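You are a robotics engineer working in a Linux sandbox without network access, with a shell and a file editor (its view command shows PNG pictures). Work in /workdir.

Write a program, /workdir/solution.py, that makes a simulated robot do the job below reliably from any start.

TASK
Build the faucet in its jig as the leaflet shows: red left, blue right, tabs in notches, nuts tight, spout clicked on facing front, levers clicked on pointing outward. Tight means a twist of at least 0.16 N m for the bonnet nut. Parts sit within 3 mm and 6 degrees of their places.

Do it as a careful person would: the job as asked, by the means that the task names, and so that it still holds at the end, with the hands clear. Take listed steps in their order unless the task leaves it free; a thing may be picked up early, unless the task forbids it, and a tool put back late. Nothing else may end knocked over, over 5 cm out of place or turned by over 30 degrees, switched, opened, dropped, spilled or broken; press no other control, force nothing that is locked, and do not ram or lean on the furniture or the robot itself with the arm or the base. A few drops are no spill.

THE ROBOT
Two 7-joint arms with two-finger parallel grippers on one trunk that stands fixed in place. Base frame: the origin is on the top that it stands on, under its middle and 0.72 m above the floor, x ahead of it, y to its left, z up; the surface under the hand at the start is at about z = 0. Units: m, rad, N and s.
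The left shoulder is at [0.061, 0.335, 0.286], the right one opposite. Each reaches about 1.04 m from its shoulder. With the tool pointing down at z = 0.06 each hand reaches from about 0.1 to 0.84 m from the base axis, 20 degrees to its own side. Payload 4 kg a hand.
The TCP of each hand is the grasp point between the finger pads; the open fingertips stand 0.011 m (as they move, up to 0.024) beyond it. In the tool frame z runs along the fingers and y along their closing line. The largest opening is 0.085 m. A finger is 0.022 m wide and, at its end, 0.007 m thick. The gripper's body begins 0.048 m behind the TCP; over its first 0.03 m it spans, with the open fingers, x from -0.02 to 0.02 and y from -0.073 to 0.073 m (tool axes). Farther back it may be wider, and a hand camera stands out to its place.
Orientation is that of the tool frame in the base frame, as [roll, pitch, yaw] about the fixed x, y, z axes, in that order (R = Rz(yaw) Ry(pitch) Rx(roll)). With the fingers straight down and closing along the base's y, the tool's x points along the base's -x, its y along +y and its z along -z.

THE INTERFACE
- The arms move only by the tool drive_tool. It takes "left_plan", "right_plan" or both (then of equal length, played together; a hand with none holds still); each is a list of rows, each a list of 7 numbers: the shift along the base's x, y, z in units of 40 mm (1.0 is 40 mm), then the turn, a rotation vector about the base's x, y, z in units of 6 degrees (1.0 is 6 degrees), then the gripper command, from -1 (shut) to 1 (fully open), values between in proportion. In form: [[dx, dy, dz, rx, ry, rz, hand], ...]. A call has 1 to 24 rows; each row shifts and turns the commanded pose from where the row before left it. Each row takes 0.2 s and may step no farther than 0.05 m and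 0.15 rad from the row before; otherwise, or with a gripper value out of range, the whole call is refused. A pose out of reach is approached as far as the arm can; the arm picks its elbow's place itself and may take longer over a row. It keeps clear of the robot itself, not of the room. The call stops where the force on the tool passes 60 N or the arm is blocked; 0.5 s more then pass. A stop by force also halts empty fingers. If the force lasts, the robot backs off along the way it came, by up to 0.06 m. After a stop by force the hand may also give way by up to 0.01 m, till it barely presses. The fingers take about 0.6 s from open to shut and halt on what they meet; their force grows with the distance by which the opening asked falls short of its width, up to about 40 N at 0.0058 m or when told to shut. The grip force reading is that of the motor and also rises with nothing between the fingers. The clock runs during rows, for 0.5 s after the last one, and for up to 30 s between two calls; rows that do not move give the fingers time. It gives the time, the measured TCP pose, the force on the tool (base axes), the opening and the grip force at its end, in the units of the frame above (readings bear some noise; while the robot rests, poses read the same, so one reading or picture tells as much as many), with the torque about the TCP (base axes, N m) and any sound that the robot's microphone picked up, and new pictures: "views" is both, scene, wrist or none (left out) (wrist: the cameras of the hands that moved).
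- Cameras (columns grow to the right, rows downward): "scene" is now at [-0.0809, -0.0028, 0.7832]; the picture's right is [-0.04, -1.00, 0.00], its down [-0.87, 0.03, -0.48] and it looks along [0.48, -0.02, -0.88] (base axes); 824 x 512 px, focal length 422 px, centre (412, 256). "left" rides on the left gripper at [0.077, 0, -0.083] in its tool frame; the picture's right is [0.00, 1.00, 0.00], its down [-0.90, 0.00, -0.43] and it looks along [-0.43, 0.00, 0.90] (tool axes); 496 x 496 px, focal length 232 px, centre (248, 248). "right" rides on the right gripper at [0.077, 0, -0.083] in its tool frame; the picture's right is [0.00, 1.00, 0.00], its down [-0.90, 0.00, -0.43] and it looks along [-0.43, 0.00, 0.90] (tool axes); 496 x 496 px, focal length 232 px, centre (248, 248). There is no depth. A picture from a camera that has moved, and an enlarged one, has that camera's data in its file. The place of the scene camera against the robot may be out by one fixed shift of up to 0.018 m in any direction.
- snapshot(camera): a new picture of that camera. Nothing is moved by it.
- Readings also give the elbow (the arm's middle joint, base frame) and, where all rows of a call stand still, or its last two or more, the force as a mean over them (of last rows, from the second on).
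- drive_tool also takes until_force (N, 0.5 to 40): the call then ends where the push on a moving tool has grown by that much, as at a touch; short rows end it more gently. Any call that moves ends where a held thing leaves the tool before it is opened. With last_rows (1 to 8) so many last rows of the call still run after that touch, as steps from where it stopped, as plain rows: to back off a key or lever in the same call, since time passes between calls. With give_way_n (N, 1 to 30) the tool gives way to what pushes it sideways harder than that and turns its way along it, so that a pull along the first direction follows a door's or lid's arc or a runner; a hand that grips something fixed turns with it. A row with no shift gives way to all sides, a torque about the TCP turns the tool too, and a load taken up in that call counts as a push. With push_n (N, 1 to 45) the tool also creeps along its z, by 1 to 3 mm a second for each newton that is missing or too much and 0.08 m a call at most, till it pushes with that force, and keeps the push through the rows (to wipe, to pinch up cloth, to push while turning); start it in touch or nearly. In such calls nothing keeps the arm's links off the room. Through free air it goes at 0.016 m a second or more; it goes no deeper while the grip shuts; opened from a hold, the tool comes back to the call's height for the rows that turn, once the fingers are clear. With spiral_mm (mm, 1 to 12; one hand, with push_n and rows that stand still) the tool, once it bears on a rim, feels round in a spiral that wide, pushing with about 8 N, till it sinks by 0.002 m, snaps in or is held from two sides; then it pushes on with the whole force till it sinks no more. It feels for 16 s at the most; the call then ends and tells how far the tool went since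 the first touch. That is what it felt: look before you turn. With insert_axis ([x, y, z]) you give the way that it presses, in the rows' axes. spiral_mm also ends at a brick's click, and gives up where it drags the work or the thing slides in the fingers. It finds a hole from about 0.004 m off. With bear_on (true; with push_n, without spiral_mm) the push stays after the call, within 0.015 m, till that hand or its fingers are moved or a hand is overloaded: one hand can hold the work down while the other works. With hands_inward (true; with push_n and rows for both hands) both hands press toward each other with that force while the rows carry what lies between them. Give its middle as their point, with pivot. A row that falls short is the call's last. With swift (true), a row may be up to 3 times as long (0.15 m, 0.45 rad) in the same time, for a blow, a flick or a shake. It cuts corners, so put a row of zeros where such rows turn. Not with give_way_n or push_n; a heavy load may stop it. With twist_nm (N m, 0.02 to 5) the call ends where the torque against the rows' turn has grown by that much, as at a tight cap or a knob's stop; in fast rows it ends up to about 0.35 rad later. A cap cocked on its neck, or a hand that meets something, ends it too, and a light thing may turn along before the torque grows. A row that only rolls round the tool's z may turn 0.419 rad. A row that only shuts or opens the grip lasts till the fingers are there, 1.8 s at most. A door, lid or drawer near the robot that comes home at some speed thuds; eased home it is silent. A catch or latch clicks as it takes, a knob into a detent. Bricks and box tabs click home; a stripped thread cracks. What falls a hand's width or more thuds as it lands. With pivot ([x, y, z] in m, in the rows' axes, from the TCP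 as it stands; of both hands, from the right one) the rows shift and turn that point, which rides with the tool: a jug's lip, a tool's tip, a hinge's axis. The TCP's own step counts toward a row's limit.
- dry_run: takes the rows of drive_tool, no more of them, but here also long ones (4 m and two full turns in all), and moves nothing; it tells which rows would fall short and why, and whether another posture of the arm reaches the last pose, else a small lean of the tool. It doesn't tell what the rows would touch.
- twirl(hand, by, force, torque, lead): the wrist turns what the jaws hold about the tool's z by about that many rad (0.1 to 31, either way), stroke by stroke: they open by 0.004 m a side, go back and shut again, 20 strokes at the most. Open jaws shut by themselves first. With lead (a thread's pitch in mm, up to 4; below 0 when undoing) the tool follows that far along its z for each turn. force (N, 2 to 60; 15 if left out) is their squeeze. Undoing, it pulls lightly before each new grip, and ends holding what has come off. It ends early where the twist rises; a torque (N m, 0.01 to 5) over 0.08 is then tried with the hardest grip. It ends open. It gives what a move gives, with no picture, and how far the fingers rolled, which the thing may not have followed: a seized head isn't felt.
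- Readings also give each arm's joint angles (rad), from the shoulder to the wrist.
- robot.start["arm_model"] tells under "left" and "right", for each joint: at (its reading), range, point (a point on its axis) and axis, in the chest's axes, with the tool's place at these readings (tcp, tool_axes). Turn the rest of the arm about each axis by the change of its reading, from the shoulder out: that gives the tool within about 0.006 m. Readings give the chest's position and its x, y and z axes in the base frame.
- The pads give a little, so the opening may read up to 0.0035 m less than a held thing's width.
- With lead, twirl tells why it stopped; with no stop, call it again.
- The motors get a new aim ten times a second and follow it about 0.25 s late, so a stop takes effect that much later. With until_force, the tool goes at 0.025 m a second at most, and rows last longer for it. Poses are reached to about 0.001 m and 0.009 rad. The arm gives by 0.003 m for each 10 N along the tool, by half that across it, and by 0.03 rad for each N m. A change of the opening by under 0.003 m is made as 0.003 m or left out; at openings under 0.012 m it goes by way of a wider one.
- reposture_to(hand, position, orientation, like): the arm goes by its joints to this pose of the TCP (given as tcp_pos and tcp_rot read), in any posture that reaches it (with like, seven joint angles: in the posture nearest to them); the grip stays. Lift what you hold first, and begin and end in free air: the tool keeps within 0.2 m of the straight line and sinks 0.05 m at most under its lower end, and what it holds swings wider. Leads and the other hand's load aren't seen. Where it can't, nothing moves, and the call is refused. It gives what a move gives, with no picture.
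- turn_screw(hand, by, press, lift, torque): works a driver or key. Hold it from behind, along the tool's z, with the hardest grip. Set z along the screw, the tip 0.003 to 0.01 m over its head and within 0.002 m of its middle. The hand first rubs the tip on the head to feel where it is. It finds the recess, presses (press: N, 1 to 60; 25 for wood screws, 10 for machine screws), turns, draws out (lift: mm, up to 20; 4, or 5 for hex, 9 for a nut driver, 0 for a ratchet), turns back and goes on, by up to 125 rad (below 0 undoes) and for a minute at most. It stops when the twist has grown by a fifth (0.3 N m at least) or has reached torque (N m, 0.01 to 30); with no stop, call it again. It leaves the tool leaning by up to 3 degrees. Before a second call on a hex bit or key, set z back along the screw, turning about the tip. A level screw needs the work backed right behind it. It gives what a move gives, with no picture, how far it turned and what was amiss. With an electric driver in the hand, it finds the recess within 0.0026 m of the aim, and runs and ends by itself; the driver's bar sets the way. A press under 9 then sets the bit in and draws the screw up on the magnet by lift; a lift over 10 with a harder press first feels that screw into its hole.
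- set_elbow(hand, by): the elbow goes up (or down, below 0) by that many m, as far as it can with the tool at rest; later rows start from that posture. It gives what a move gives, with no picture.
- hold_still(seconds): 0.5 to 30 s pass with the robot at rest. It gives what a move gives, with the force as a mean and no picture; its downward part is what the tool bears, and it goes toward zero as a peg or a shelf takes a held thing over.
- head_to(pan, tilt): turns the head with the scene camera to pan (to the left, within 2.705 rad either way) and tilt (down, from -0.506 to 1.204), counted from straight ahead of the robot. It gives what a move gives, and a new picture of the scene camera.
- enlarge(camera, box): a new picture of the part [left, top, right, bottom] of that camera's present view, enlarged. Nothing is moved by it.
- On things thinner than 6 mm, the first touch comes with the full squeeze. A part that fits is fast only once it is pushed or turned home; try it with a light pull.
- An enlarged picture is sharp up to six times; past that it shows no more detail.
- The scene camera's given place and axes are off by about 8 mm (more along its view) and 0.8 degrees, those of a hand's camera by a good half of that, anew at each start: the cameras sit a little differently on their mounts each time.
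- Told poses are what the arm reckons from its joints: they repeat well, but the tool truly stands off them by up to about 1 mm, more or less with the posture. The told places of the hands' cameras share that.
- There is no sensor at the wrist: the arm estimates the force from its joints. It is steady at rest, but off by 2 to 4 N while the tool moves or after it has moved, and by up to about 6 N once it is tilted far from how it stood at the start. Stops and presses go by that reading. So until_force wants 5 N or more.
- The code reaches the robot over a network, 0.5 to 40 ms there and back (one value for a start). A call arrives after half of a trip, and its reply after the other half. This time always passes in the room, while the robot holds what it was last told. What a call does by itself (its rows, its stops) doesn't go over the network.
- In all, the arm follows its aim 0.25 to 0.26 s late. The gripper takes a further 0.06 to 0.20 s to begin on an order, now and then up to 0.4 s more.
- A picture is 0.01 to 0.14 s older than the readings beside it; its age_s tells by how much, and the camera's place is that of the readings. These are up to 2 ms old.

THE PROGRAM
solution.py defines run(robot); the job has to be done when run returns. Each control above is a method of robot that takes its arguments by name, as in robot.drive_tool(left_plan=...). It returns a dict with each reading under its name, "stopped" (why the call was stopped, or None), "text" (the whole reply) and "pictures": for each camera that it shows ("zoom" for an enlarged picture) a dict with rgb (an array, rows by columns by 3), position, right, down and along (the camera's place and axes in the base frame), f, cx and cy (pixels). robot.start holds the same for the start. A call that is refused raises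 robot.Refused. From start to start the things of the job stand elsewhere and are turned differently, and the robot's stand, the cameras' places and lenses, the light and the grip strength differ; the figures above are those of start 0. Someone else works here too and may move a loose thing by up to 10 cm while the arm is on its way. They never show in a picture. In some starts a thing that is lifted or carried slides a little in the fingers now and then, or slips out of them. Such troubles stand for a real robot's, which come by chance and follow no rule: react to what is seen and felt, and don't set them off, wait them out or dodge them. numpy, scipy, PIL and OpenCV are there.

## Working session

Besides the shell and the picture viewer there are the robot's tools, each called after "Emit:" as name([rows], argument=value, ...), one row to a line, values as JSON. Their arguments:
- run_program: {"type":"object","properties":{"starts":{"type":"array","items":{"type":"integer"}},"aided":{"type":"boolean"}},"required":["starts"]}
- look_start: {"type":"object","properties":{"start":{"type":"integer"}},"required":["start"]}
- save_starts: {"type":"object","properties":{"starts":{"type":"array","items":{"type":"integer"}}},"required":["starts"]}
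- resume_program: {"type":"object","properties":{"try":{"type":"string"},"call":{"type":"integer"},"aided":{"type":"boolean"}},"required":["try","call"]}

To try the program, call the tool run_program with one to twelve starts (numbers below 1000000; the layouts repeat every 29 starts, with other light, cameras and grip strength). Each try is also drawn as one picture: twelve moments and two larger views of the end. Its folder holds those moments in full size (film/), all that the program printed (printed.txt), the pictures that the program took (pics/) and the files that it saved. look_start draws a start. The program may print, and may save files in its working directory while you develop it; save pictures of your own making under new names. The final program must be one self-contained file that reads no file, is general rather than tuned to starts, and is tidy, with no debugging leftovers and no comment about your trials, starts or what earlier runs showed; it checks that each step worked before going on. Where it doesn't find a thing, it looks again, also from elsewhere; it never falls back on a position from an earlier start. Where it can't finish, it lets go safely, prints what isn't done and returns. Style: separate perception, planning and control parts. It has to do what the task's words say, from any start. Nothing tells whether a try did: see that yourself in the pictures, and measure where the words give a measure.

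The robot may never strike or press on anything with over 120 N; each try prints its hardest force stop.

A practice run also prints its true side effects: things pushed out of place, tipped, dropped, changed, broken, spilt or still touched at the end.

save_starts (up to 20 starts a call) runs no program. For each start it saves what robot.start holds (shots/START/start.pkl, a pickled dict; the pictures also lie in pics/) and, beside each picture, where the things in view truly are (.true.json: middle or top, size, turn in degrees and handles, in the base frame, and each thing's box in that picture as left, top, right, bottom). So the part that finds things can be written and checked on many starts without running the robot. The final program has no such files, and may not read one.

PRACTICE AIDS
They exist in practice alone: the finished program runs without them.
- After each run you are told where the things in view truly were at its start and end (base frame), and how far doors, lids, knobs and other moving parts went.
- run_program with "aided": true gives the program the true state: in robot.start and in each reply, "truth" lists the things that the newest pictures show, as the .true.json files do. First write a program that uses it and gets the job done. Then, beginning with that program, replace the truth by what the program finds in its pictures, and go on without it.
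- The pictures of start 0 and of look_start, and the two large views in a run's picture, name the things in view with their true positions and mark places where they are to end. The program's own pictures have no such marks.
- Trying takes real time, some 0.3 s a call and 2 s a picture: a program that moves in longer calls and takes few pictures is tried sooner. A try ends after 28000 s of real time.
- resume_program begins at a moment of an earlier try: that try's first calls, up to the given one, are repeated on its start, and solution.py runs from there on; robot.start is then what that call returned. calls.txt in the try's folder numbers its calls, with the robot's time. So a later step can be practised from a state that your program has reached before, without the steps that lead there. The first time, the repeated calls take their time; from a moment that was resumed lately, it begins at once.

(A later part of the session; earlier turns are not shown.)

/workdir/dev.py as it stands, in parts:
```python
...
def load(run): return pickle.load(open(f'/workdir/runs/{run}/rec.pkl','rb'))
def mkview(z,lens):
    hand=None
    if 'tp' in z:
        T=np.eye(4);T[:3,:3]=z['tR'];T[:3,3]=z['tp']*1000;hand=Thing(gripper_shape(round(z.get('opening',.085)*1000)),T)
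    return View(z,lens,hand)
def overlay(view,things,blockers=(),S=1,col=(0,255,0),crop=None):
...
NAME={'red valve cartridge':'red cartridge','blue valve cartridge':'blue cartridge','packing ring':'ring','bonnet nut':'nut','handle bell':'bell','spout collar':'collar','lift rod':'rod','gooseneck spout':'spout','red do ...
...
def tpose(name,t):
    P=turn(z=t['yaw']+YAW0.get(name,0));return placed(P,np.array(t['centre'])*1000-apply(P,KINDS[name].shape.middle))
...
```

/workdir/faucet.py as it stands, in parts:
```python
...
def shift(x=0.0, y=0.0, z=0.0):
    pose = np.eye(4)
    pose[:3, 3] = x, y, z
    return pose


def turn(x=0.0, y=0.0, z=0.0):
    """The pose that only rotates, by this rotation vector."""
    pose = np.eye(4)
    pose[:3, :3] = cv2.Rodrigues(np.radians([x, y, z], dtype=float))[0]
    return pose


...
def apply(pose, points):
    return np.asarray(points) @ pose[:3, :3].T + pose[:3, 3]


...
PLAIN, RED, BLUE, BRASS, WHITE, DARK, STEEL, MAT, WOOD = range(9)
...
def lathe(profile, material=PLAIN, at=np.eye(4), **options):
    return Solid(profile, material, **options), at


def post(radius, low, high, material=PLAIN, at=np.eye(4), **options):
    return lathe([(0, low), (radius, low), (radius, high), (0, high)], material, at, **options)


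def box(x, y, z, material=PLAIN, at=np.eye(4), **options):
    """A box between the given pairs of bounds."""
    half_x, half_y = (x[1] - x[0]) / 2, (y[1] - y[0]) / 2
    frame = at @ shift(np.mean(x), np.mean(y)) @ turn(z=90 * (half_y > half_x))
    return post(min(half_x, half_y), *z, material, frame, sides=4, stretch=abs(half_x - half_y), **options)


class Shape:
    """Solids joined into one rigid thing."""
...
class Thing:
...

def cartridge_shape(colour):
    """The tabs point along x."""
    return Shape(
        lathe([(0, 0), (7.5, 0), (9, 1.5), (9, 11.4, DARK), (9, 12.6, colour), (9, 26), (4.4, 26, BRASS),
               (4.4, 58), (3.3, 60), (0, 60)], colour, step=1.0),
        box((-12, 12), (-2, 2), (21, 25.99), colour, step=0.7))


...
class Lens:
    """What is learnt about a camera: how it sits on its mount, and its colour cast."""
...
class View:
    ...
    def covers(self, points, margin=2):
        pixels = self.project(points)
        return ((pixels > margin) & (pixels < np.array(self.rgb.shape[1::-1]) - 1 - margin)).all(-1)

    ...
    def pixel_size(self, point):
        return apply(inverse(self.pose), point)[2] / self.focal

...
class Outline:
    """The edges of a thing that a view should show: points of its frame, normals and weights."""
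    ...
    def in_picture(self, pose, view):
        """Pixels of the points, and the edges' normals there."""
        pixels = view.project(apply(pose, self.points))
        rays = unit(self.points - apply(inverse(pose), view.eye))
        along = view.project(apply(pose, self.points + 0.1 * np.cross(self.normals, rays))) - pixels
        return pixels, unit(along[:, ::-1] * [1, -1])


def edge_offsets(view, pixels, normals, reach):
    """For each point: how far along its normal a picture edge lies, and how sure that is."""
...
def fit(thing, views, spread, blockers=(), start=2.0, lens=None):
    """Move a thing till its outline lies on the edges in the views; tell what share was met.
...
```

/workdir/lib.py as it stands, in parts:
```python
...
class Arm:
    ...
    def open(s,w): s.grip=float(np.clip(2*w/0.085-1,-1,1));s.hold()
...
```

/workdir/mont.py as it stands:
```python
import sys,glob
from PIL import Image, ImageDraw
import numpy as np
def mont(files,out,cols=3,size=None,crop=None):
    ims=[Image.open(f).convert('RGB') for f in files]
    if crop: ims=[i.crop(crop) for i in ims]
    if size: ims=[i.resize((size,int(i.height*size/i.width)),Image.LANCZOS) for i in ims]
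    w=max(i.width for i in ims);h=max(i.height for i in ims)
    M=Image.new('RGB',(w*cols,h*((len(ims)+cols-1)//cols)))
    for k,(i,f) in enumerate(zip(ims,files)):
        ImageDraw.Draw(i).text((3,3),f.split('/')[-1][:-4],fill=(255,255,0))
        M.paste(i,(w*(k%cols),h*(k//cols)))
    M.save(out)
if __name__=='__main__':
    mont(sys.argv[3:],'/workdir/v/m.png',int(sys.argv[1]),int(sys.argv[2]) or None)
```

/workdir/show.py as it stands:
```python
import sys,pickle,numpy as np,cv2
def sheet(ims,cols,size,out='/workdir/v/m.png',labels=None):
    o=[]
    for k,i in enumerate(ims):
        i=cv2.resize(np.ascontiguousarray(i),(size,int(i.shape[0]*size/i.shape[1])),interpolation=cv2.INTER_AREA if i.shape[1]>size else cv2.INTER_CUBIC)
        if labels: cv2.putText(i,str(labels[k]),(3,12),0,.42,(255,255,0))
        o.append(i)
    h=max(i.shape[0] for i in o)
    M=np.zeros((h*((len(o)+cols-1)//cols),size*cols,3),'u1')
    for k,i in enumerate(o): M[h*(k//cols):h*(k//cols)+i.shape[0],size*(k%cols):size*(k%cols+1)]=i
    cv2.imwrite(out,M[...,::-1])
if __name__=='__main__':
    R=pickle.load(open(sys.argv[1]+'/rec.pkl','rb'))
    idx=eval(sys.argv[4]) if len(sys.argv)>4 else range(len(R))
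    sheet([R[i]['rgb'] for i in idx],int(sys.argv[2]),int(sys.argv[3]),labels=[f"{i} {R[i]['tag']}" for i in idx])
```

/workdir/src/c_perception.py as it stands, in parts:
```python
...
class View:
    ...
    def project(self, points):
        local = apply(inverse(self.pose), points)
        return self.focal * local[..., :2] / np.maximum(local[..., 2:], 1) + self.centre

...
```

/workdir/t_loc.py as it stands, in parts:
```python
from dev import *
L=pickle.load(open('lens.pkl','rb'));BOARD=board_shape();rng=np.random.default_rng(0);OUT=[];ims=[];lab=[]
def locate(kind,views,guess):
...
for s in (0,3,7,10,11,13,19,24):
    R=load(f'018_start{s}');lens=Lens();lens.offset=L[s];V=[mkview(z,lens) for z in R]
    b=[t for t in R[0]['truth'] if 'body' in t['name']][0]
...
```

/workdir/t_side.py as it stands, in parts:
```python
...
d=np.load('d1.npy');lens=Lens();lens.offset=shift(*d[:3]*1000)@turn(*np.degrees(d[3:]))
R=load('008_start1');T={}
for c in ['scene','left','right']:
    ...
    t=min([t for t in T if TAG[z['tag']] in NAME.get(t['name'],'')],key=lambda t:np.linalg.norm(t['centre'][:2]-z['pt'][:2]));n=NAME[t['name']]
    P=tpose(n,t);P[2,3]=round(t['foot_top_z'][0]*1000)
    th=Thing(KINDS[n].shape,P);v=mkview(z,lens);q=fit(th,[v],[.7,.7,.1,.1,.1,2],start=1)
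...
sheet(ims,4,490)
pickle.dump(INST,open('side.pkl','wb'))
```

View /workdir/v/m.png

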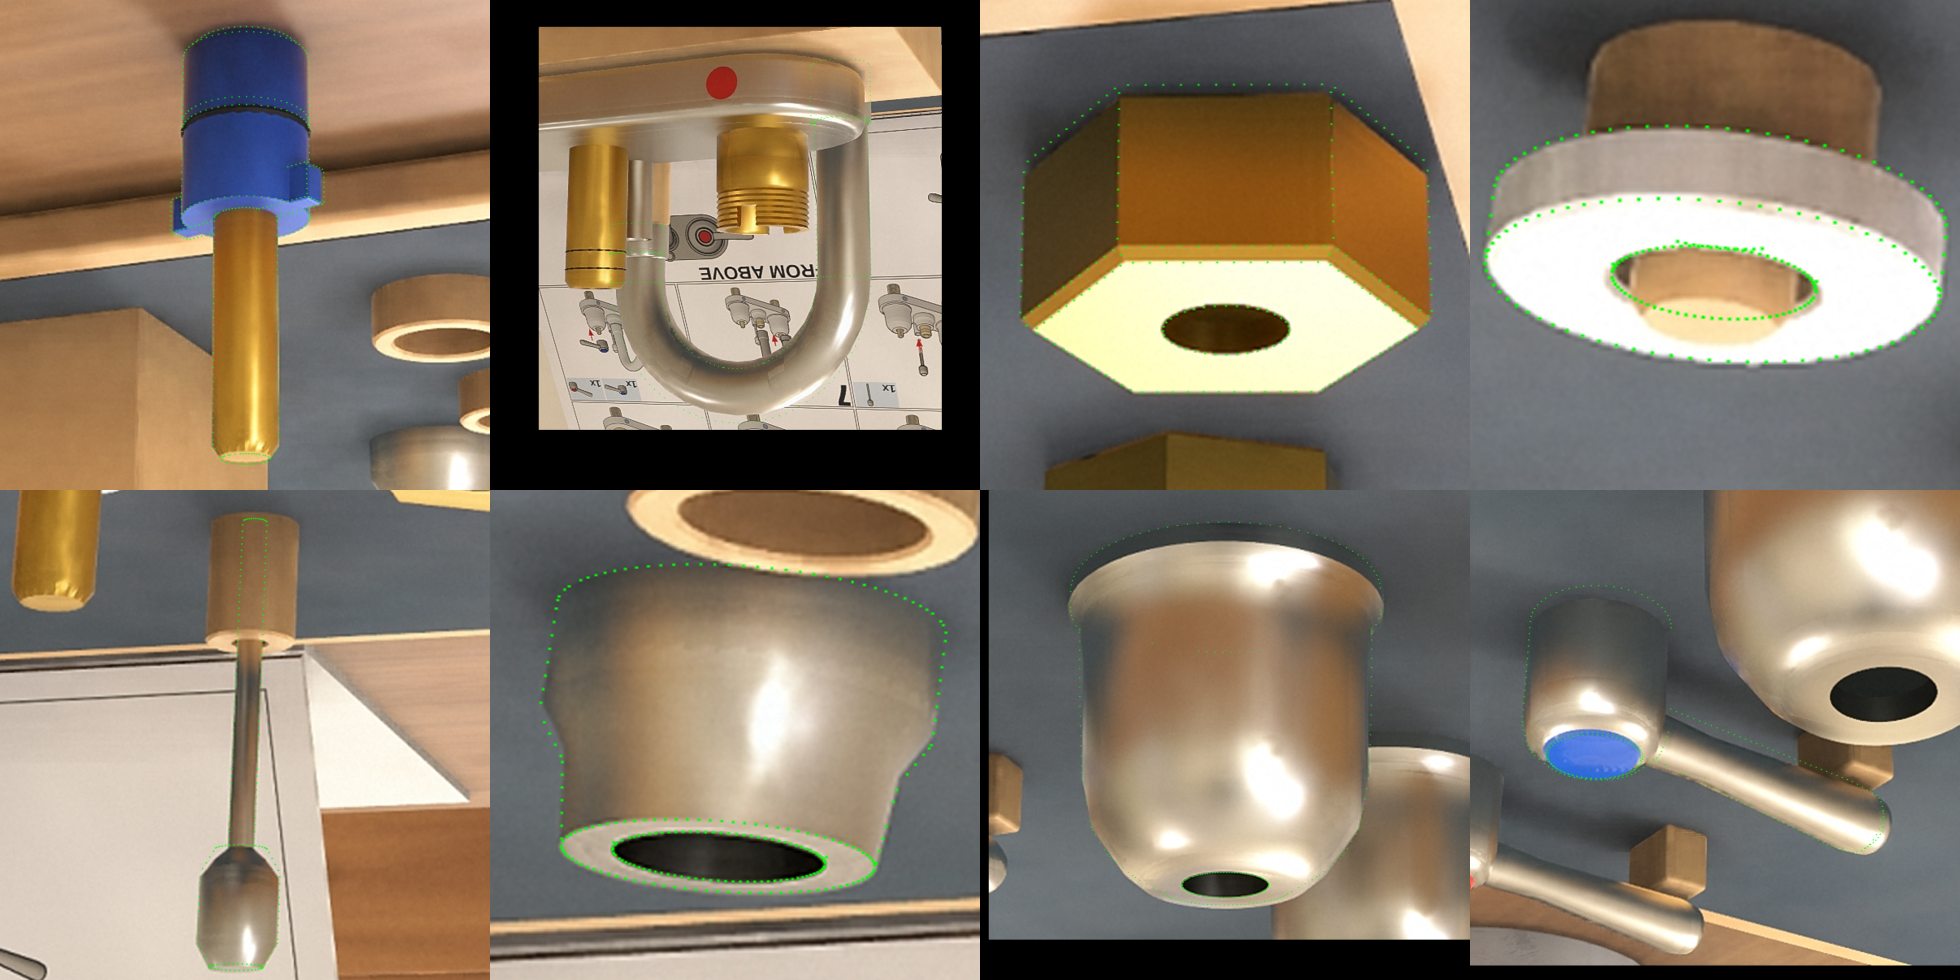

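```bash
cd /workdir; cat > t_shape.py <<'E'
from dev import *
import faucet
L=pickle.load(open('lens.pkl','rb'));LOC=pickle.load(open('loc.pkl','rb'));SIDE=pickle.load(open('side.pkl','rb'))
def cart(p): return Shape(lathe([(0,0),(p['r']-p['c'],0),(p['r'],p['c']),(p['r'],p['o0'],DARK),(p['r'],p['o1'],RED),(p['r'],p['h']),(p['s'],p['h'],BRASS),(p['s'],p['sz']),(p['st'],60),(0,60)],RED,step=1.),box((-p['tr'],p['tr']),(-p['tw'],p['tw']),(p['t0'],p['h']-.01),RED,step=.7))
def ring(p): return Shape(lathe([(p['i'],0),(p['r'],0),(p['r'],p['h']),(p['i'],p['h'])],WHITE,step=1.))
def nut(p): return Shape(lathe([(0,0),(p['r']-p['b'],0),(p['r'],p['b']),(p['r'],16-p['cz']),(p['r']-p['c'],16),(0,16)],BRASS,sides=6),post(p['i'],14,16.05,DARK,step=1.))
def bell(p): return Shape(lathe([(0,40),(18,36),(21.5,0),(p['r0'],0),(p['r0'],p['z0']),(p['r1'],p['z1']),(p['r2'],29),(p['r3'],p['z3']),(p['r5'],43),(p['r6'],46),(p['i'],46,DARK),(0,46)],STEEL))
def collar(p): return Shape(lathe([(0,0),(9.1,0,STEEL),(p['r0'],0),(p['r1'],p['z1']),(p['r2'],p['z2']),(p['r3'],22),(p['i'],22,PLAIN),(p['i'],.3,DARK),(0,.3)],DARK,step=1.2))
def rod(p): return Shape(lathe([(0,0),(p['s'],0),(p['s'],p['z0']),(p['r'],p['z1']),(p['r'],p['z2']),(p['t'],78),(0,78)],STEEL,step=1.2))
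def spout(p):
    B,H,r=p['B'],p['top']-p['B']-p['r'],p['r']
    tube=[(B+r*np.cos(a),r*np.sin(a)) for a in np.arange(28)*np.pi/14]
    return Shape(lathe(tube,STEEL,shift(B,0,H)@turn(x=90),half=True,step=3),lathe([(0,0),(p['f'],0),(p['f'],p['fz']),(r,p['fz']+.3),(r,H+1),(0,H+1)],STEEL,step=2),
      lathe([(0,p['o0']),(p['o'],p['o0']),(p['o'],p['o1']),(r,p['o1']+.3),(r,H+1),(0,H+1)],STEEL,shift(2*B),step=2))
def lever(p): return Shape(lathe([(0,0),(p['r']-p['b'],0),(p['r'],p['b']),(p['r'],p['z1']),(p['r2'],p['h']-.5),(p['d'],p['h']-.45,RED),(p['d']-.05,p['h']),(0,p['h'])],STEEL,step=1.2),
    lathe([(0,5),(p['a0'],5),(p['a0'],p['l0']),(p['a1'],p['l1']),(p['a2'],p['l']),(0,p['l'])],STEEL,shift(0,0,p['az'])@turn(y=p['ang']),step=1.2))
M=dict(cartridge=(cart,dict(r=9,c=1.3,o0=13.2,o1=14.4,h=26,s=4.4,sz=58.3,st=3.4,tr=12,tw=2,t0=21)),ring=(ring,dict(i=5.2,r=11.6,h=4)),nut=(nut,dict(r=15.5,b=1,c=1,cz=1,i=5.5)),
 bell=(bell,dict(r0=23.5,z0=3,r1=21.7,z1=6,r2=21,r3=19.5,z3=37,r5=14.5,r6=10,i=6.2)),collar=(collar,dict(r0=17,r1=17,z1=10,r2=14.5,z2=14,r3=13.4,i=9.1)),
 rod=(rod,dict(s=2.2,z0=58,r=6.8,z1=62.5,z2=74,t=4.5)),spout=(spout,dict(B=46.5,top=140,r=10.5,f=12,fz=23,o0=60,o=11.5,o1=72)),
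 lever=(lever,dict(r=11.5,b=1,z1=21,r2=9,h=24.5,d=7.5,a0=4.3,l0=12,a1=5.7,l1=57,a2=4,l=59.5,az=15.5,ang=86.5)))
RECS={s:load(f'018_start{s}') for s in L}
d=np.load('d1.npy');l1=Lens();l1.offset=shift(*d[:3]*1000)@turn(*np.degrees(d[3:]))
HELD=[z for r in ('009','010','012','015') for z in load(r+'_start1')]
for key in sys.argv[1:]:
    f,p=M[key];I=[]
    for s,i,n,P,t,*_ in LOC:
        if key!=n.split()[-1]: continue
        lens=Lens();lens.offset=L[s];V=[mkview(z,lens) for z in RECS[s][i:i+2]+RECS[s][1:4]];V=[v for v in V if v.covers(np.array(t['centre'])*1000)]
        if t['tilt']==0: P=tpose(n,t);P[2,3]=round(t['foot_top_z'][0]*1000);sp=[1,1,.15,.1,.1,2]
        else: sp=[1,1,1,2,2,3]
        I.append([P,V,sp,1,s])
    I=I[:9]
    for n,P,zs,off in SIDE:
        if key==n.split()[-1]: I.append([P,[mkview(z,l1) for z in zs],[.7,.7,.1,.1,.1,2],4,'side'])
    for z in HELD:
        if z['tag'].split()[0] not in {'cartridge':['cart'],'lever':['red','blue']}.get(key,[key]) or not z['truth']: continue
        c=[t for t in z['truth'] if NAME.get(t['name'],'').endswith(key)]
        if not c: continue
        t=min(c,key=lambda t:np.linalg.norm(t['centre']-z['tp']))
        if t['tilt']<3: I.append([tpose(NAME[t['name']],t),[mkview(z,l1)],[1,1,.5,.5,.5,2],1,z['tag']])
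    def score(sh):
        tot=0
        for P,V,sp,w,_ in I:
            t=Thing(sh,P)
            for v in V:
                o=Outline(t,v,count=700)
                if len(o.points)>5: tot+=w*(o.weights@edge_offsets(v,*o.in_picture(P,v),max(.3/v.pixel_size(t.middle),.8))[2])/(o.weights.sum())
        return tot/sum(w*len(V) for _,V,_,w,_ in I)
    for step in (0.6,0.3,0.2,0.1):
        sh=f(p)
        for it in I:
            t=Thing(sh,it[0]);fit(t,it[1],it[2],start=1);it[0]=t.pose
        best=score(sh)
        for k in p:
            for sg in (1,-1):
                moved=False
                while True:
                    q=dict(p);q[k]=round(p[k]+sg*step,2);sc=score(f(q))
                    if sc>best+3e-4: best,p,moved=sc,q,True
                    else: break
                if moved: break
    print(key,len(I),round(best,3),p,flush=True)
    sh=f(p);ims=[overlay(v,[Thing(sh,it[0])],S=2,crop=(Thing(sh,it[0]).middle,sh.radius*1.05)) for it in I[:1]+I[-4:] for v in it[1][-1:]]
    sheet(ims,5,390,out=f'v/sh_{key}.png')
E
export OPENBLAS_NUM_THREADS=1; (time python t_shape.py cartridge ring nut bell) 2>&1 | grep -v '^$' & (time python t_shape.py collar rod spout lever) 2>&1 | grep -v '^$'; wait; python mont.py 1 0 v/sh_{cartridge,spout,lever,bell,rod}.png
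```

```text
cartridge 14 0.713 {'r': 9, 'c': 1.8, 'o0': 13.9, 'o1': 13.8, 'h': 26.3, 's': 4.3, 'sz': 57.7, 'st': 3.4, 'tr': 11.7, 'tw': 1.7, 't0': 21.3}
ring 14 0.831 {'i': 5.2, 'r': 11.7, 'h': 3.7}
nut 14 0.765 {'r': 15.5, 'b': 1.3, 'c': 1.4, 'cz': 1, 'i': 5.6}
bell 12 0.627 {'r0': 23.7, 'z0': 3.8, 'r1': 23.7, 'z1': 6.9, 'r2': 21.1, 'r3': 19.5, 'z3': 36.7, 'r5': 15.1, 'r6': 11.0, 'i': 6.2}
real	0m35.889s
user	0m34.671s
sys	0m0.794s
collar 11 0.764 {'r0': 17.1, 'r1': 17, 'z1': 8.6, 'r2': 14.3, 'z2': 13.7, 'r3': 13.5, 'i': 9.1}
rod 10 0.675 {'s': 2.2, 'z0': 58.2, 'r': 6.8, 'z1': 63.2, 'z2': 74, 't': 4.5}
spout 13 0.449 {'B': 46.5, 'top': 138.2, 'r': 10.4, 'f': 9.4, 'fz': 22.8, 'o0': 59.4, 'o': 11.5, 'o1': 72.6}
lever 12 0.645 {'r': 10.9, 'b': 2.0, 'z1': 21.6, 'r2': 9.6, 'h': 23.9, 'd': 7.7, 'a0': 3.5, 'l0': 12.1, 'a1': 5.7, 'l1': 57, 'a2': 4, 'l': 59.5, 'az': 16.0, 'ang': 86.5}
real	0m36.570s
user	0m35.354s
sys	0m0.820s
```

View /workdir/v/m.png

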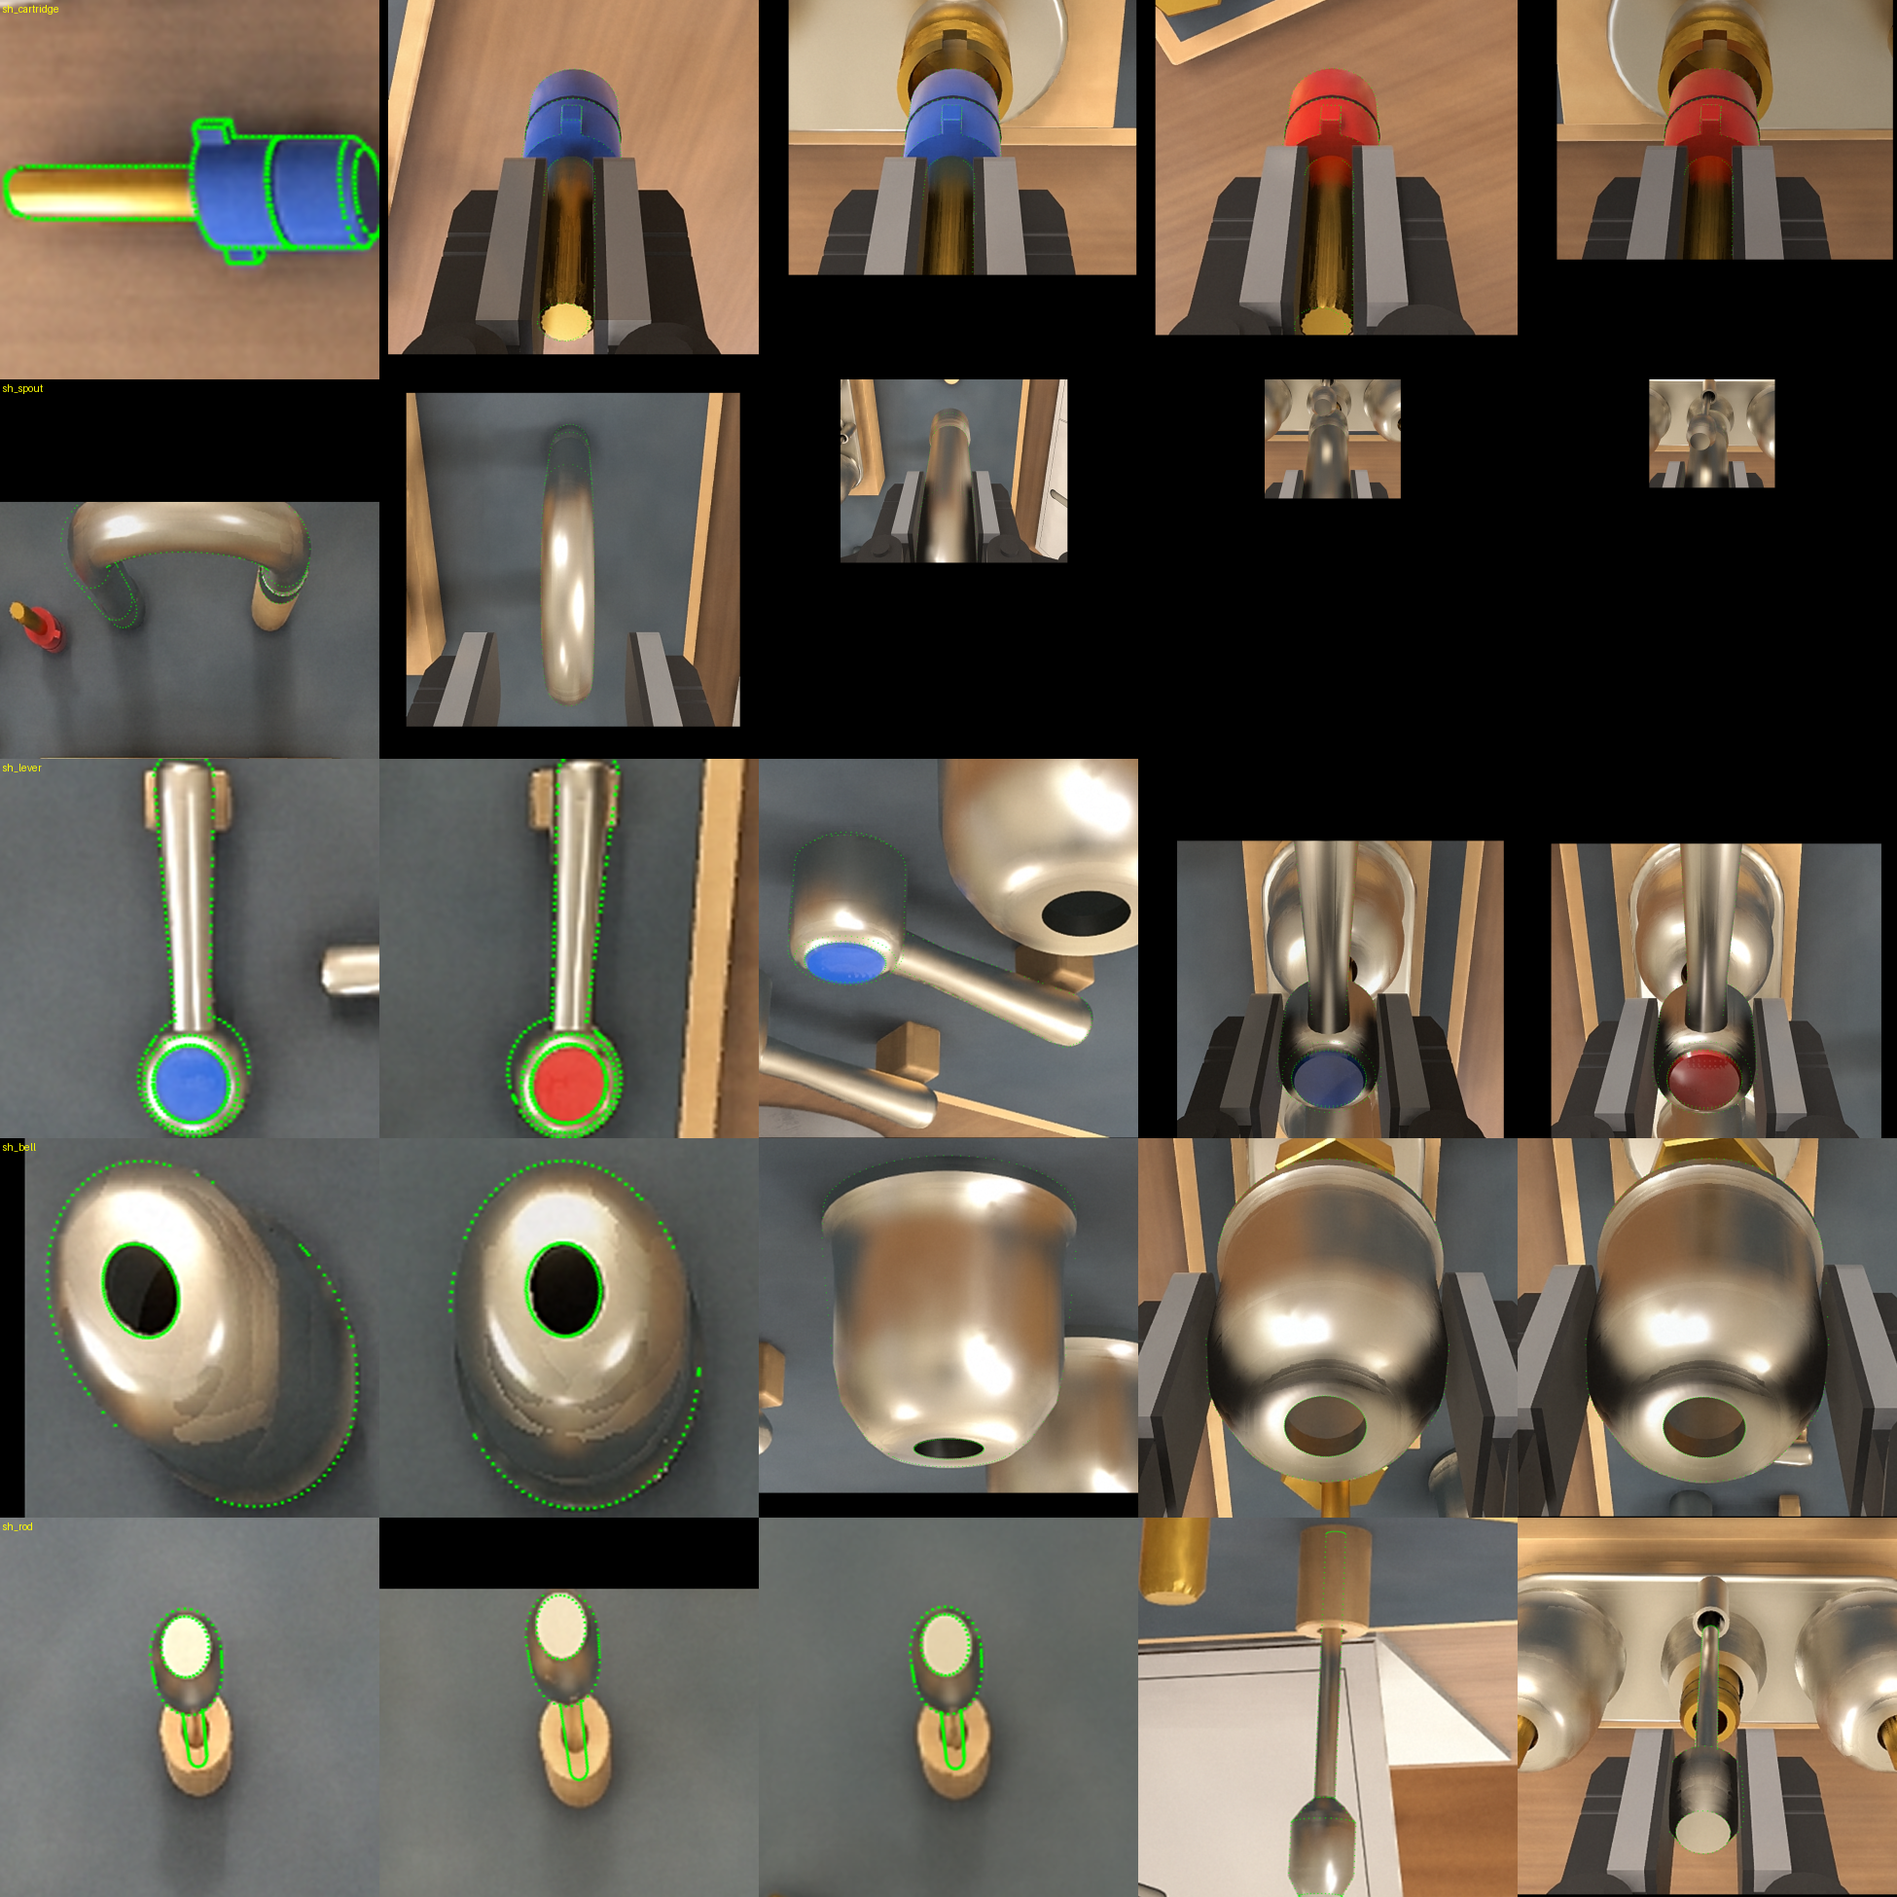

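```bash
cd /workdir; cat > t_sp.py <<'E'
from dev import *
L=pickle.load(open('lens.pkl','rb'))
d=np.load('d1.npy');l1=Lens();l1.offset=shift(*d[:3]*1000)@turn(*np.degrees(d[3:]))
def rect(v,F,xr,zr,S=5):
    xs=np.arange(xr[0],xr[1],1/S);zs=np.arange(zr[1],zr[0],-1/S)
    P=apply(F,np.stack(np.broadcast_arrays(xs[None],0,zs[:,None]),-1));im=cv2.remap(v.rgb,*np.moveaxis(v.project(P).astype('f4'),2,0),cv2.INTER_CUBIC)
    im=(255*(im/255.)**.8).astype('u1')
    for x in range(xr[0],xr[1],10): im[::4,int((x-xr[0])*S)]=(0,255,0);cv2.putText(im,str(x),(int((x-xr[0])*S),10),0,.35,(255,255,0))
    for h in range(zr[0]+10,zr[1],10): im[int((zr[1]-h)*S),::4]=(0,255,0);cv2.putText(im,str(h),(0,int((zr[1]-h)*S)),0,.35,(255,255,0))
    return im
B=shift(420,-8)@turn(z=180)
ims=[rect(mkview(load('008_start1')[12],l1),B@shift(0,50),(-60,70),(0,160))]
z=load('015_start1')[7];v=mkview(z,l1);print(v.eye)
ims.append(cv2.resize(z['rgb'],(650,650)))
lens=Lens();lens.offset=L[3];v=mkview(load('018_start3')[2],lens);ims.append(rect(v,B@shift(0,50),(-60,70),(0,160)))
sheet(ims,3,650)
E
python t_sp.py
```

```text
[467.85 315.34 272.98]
```

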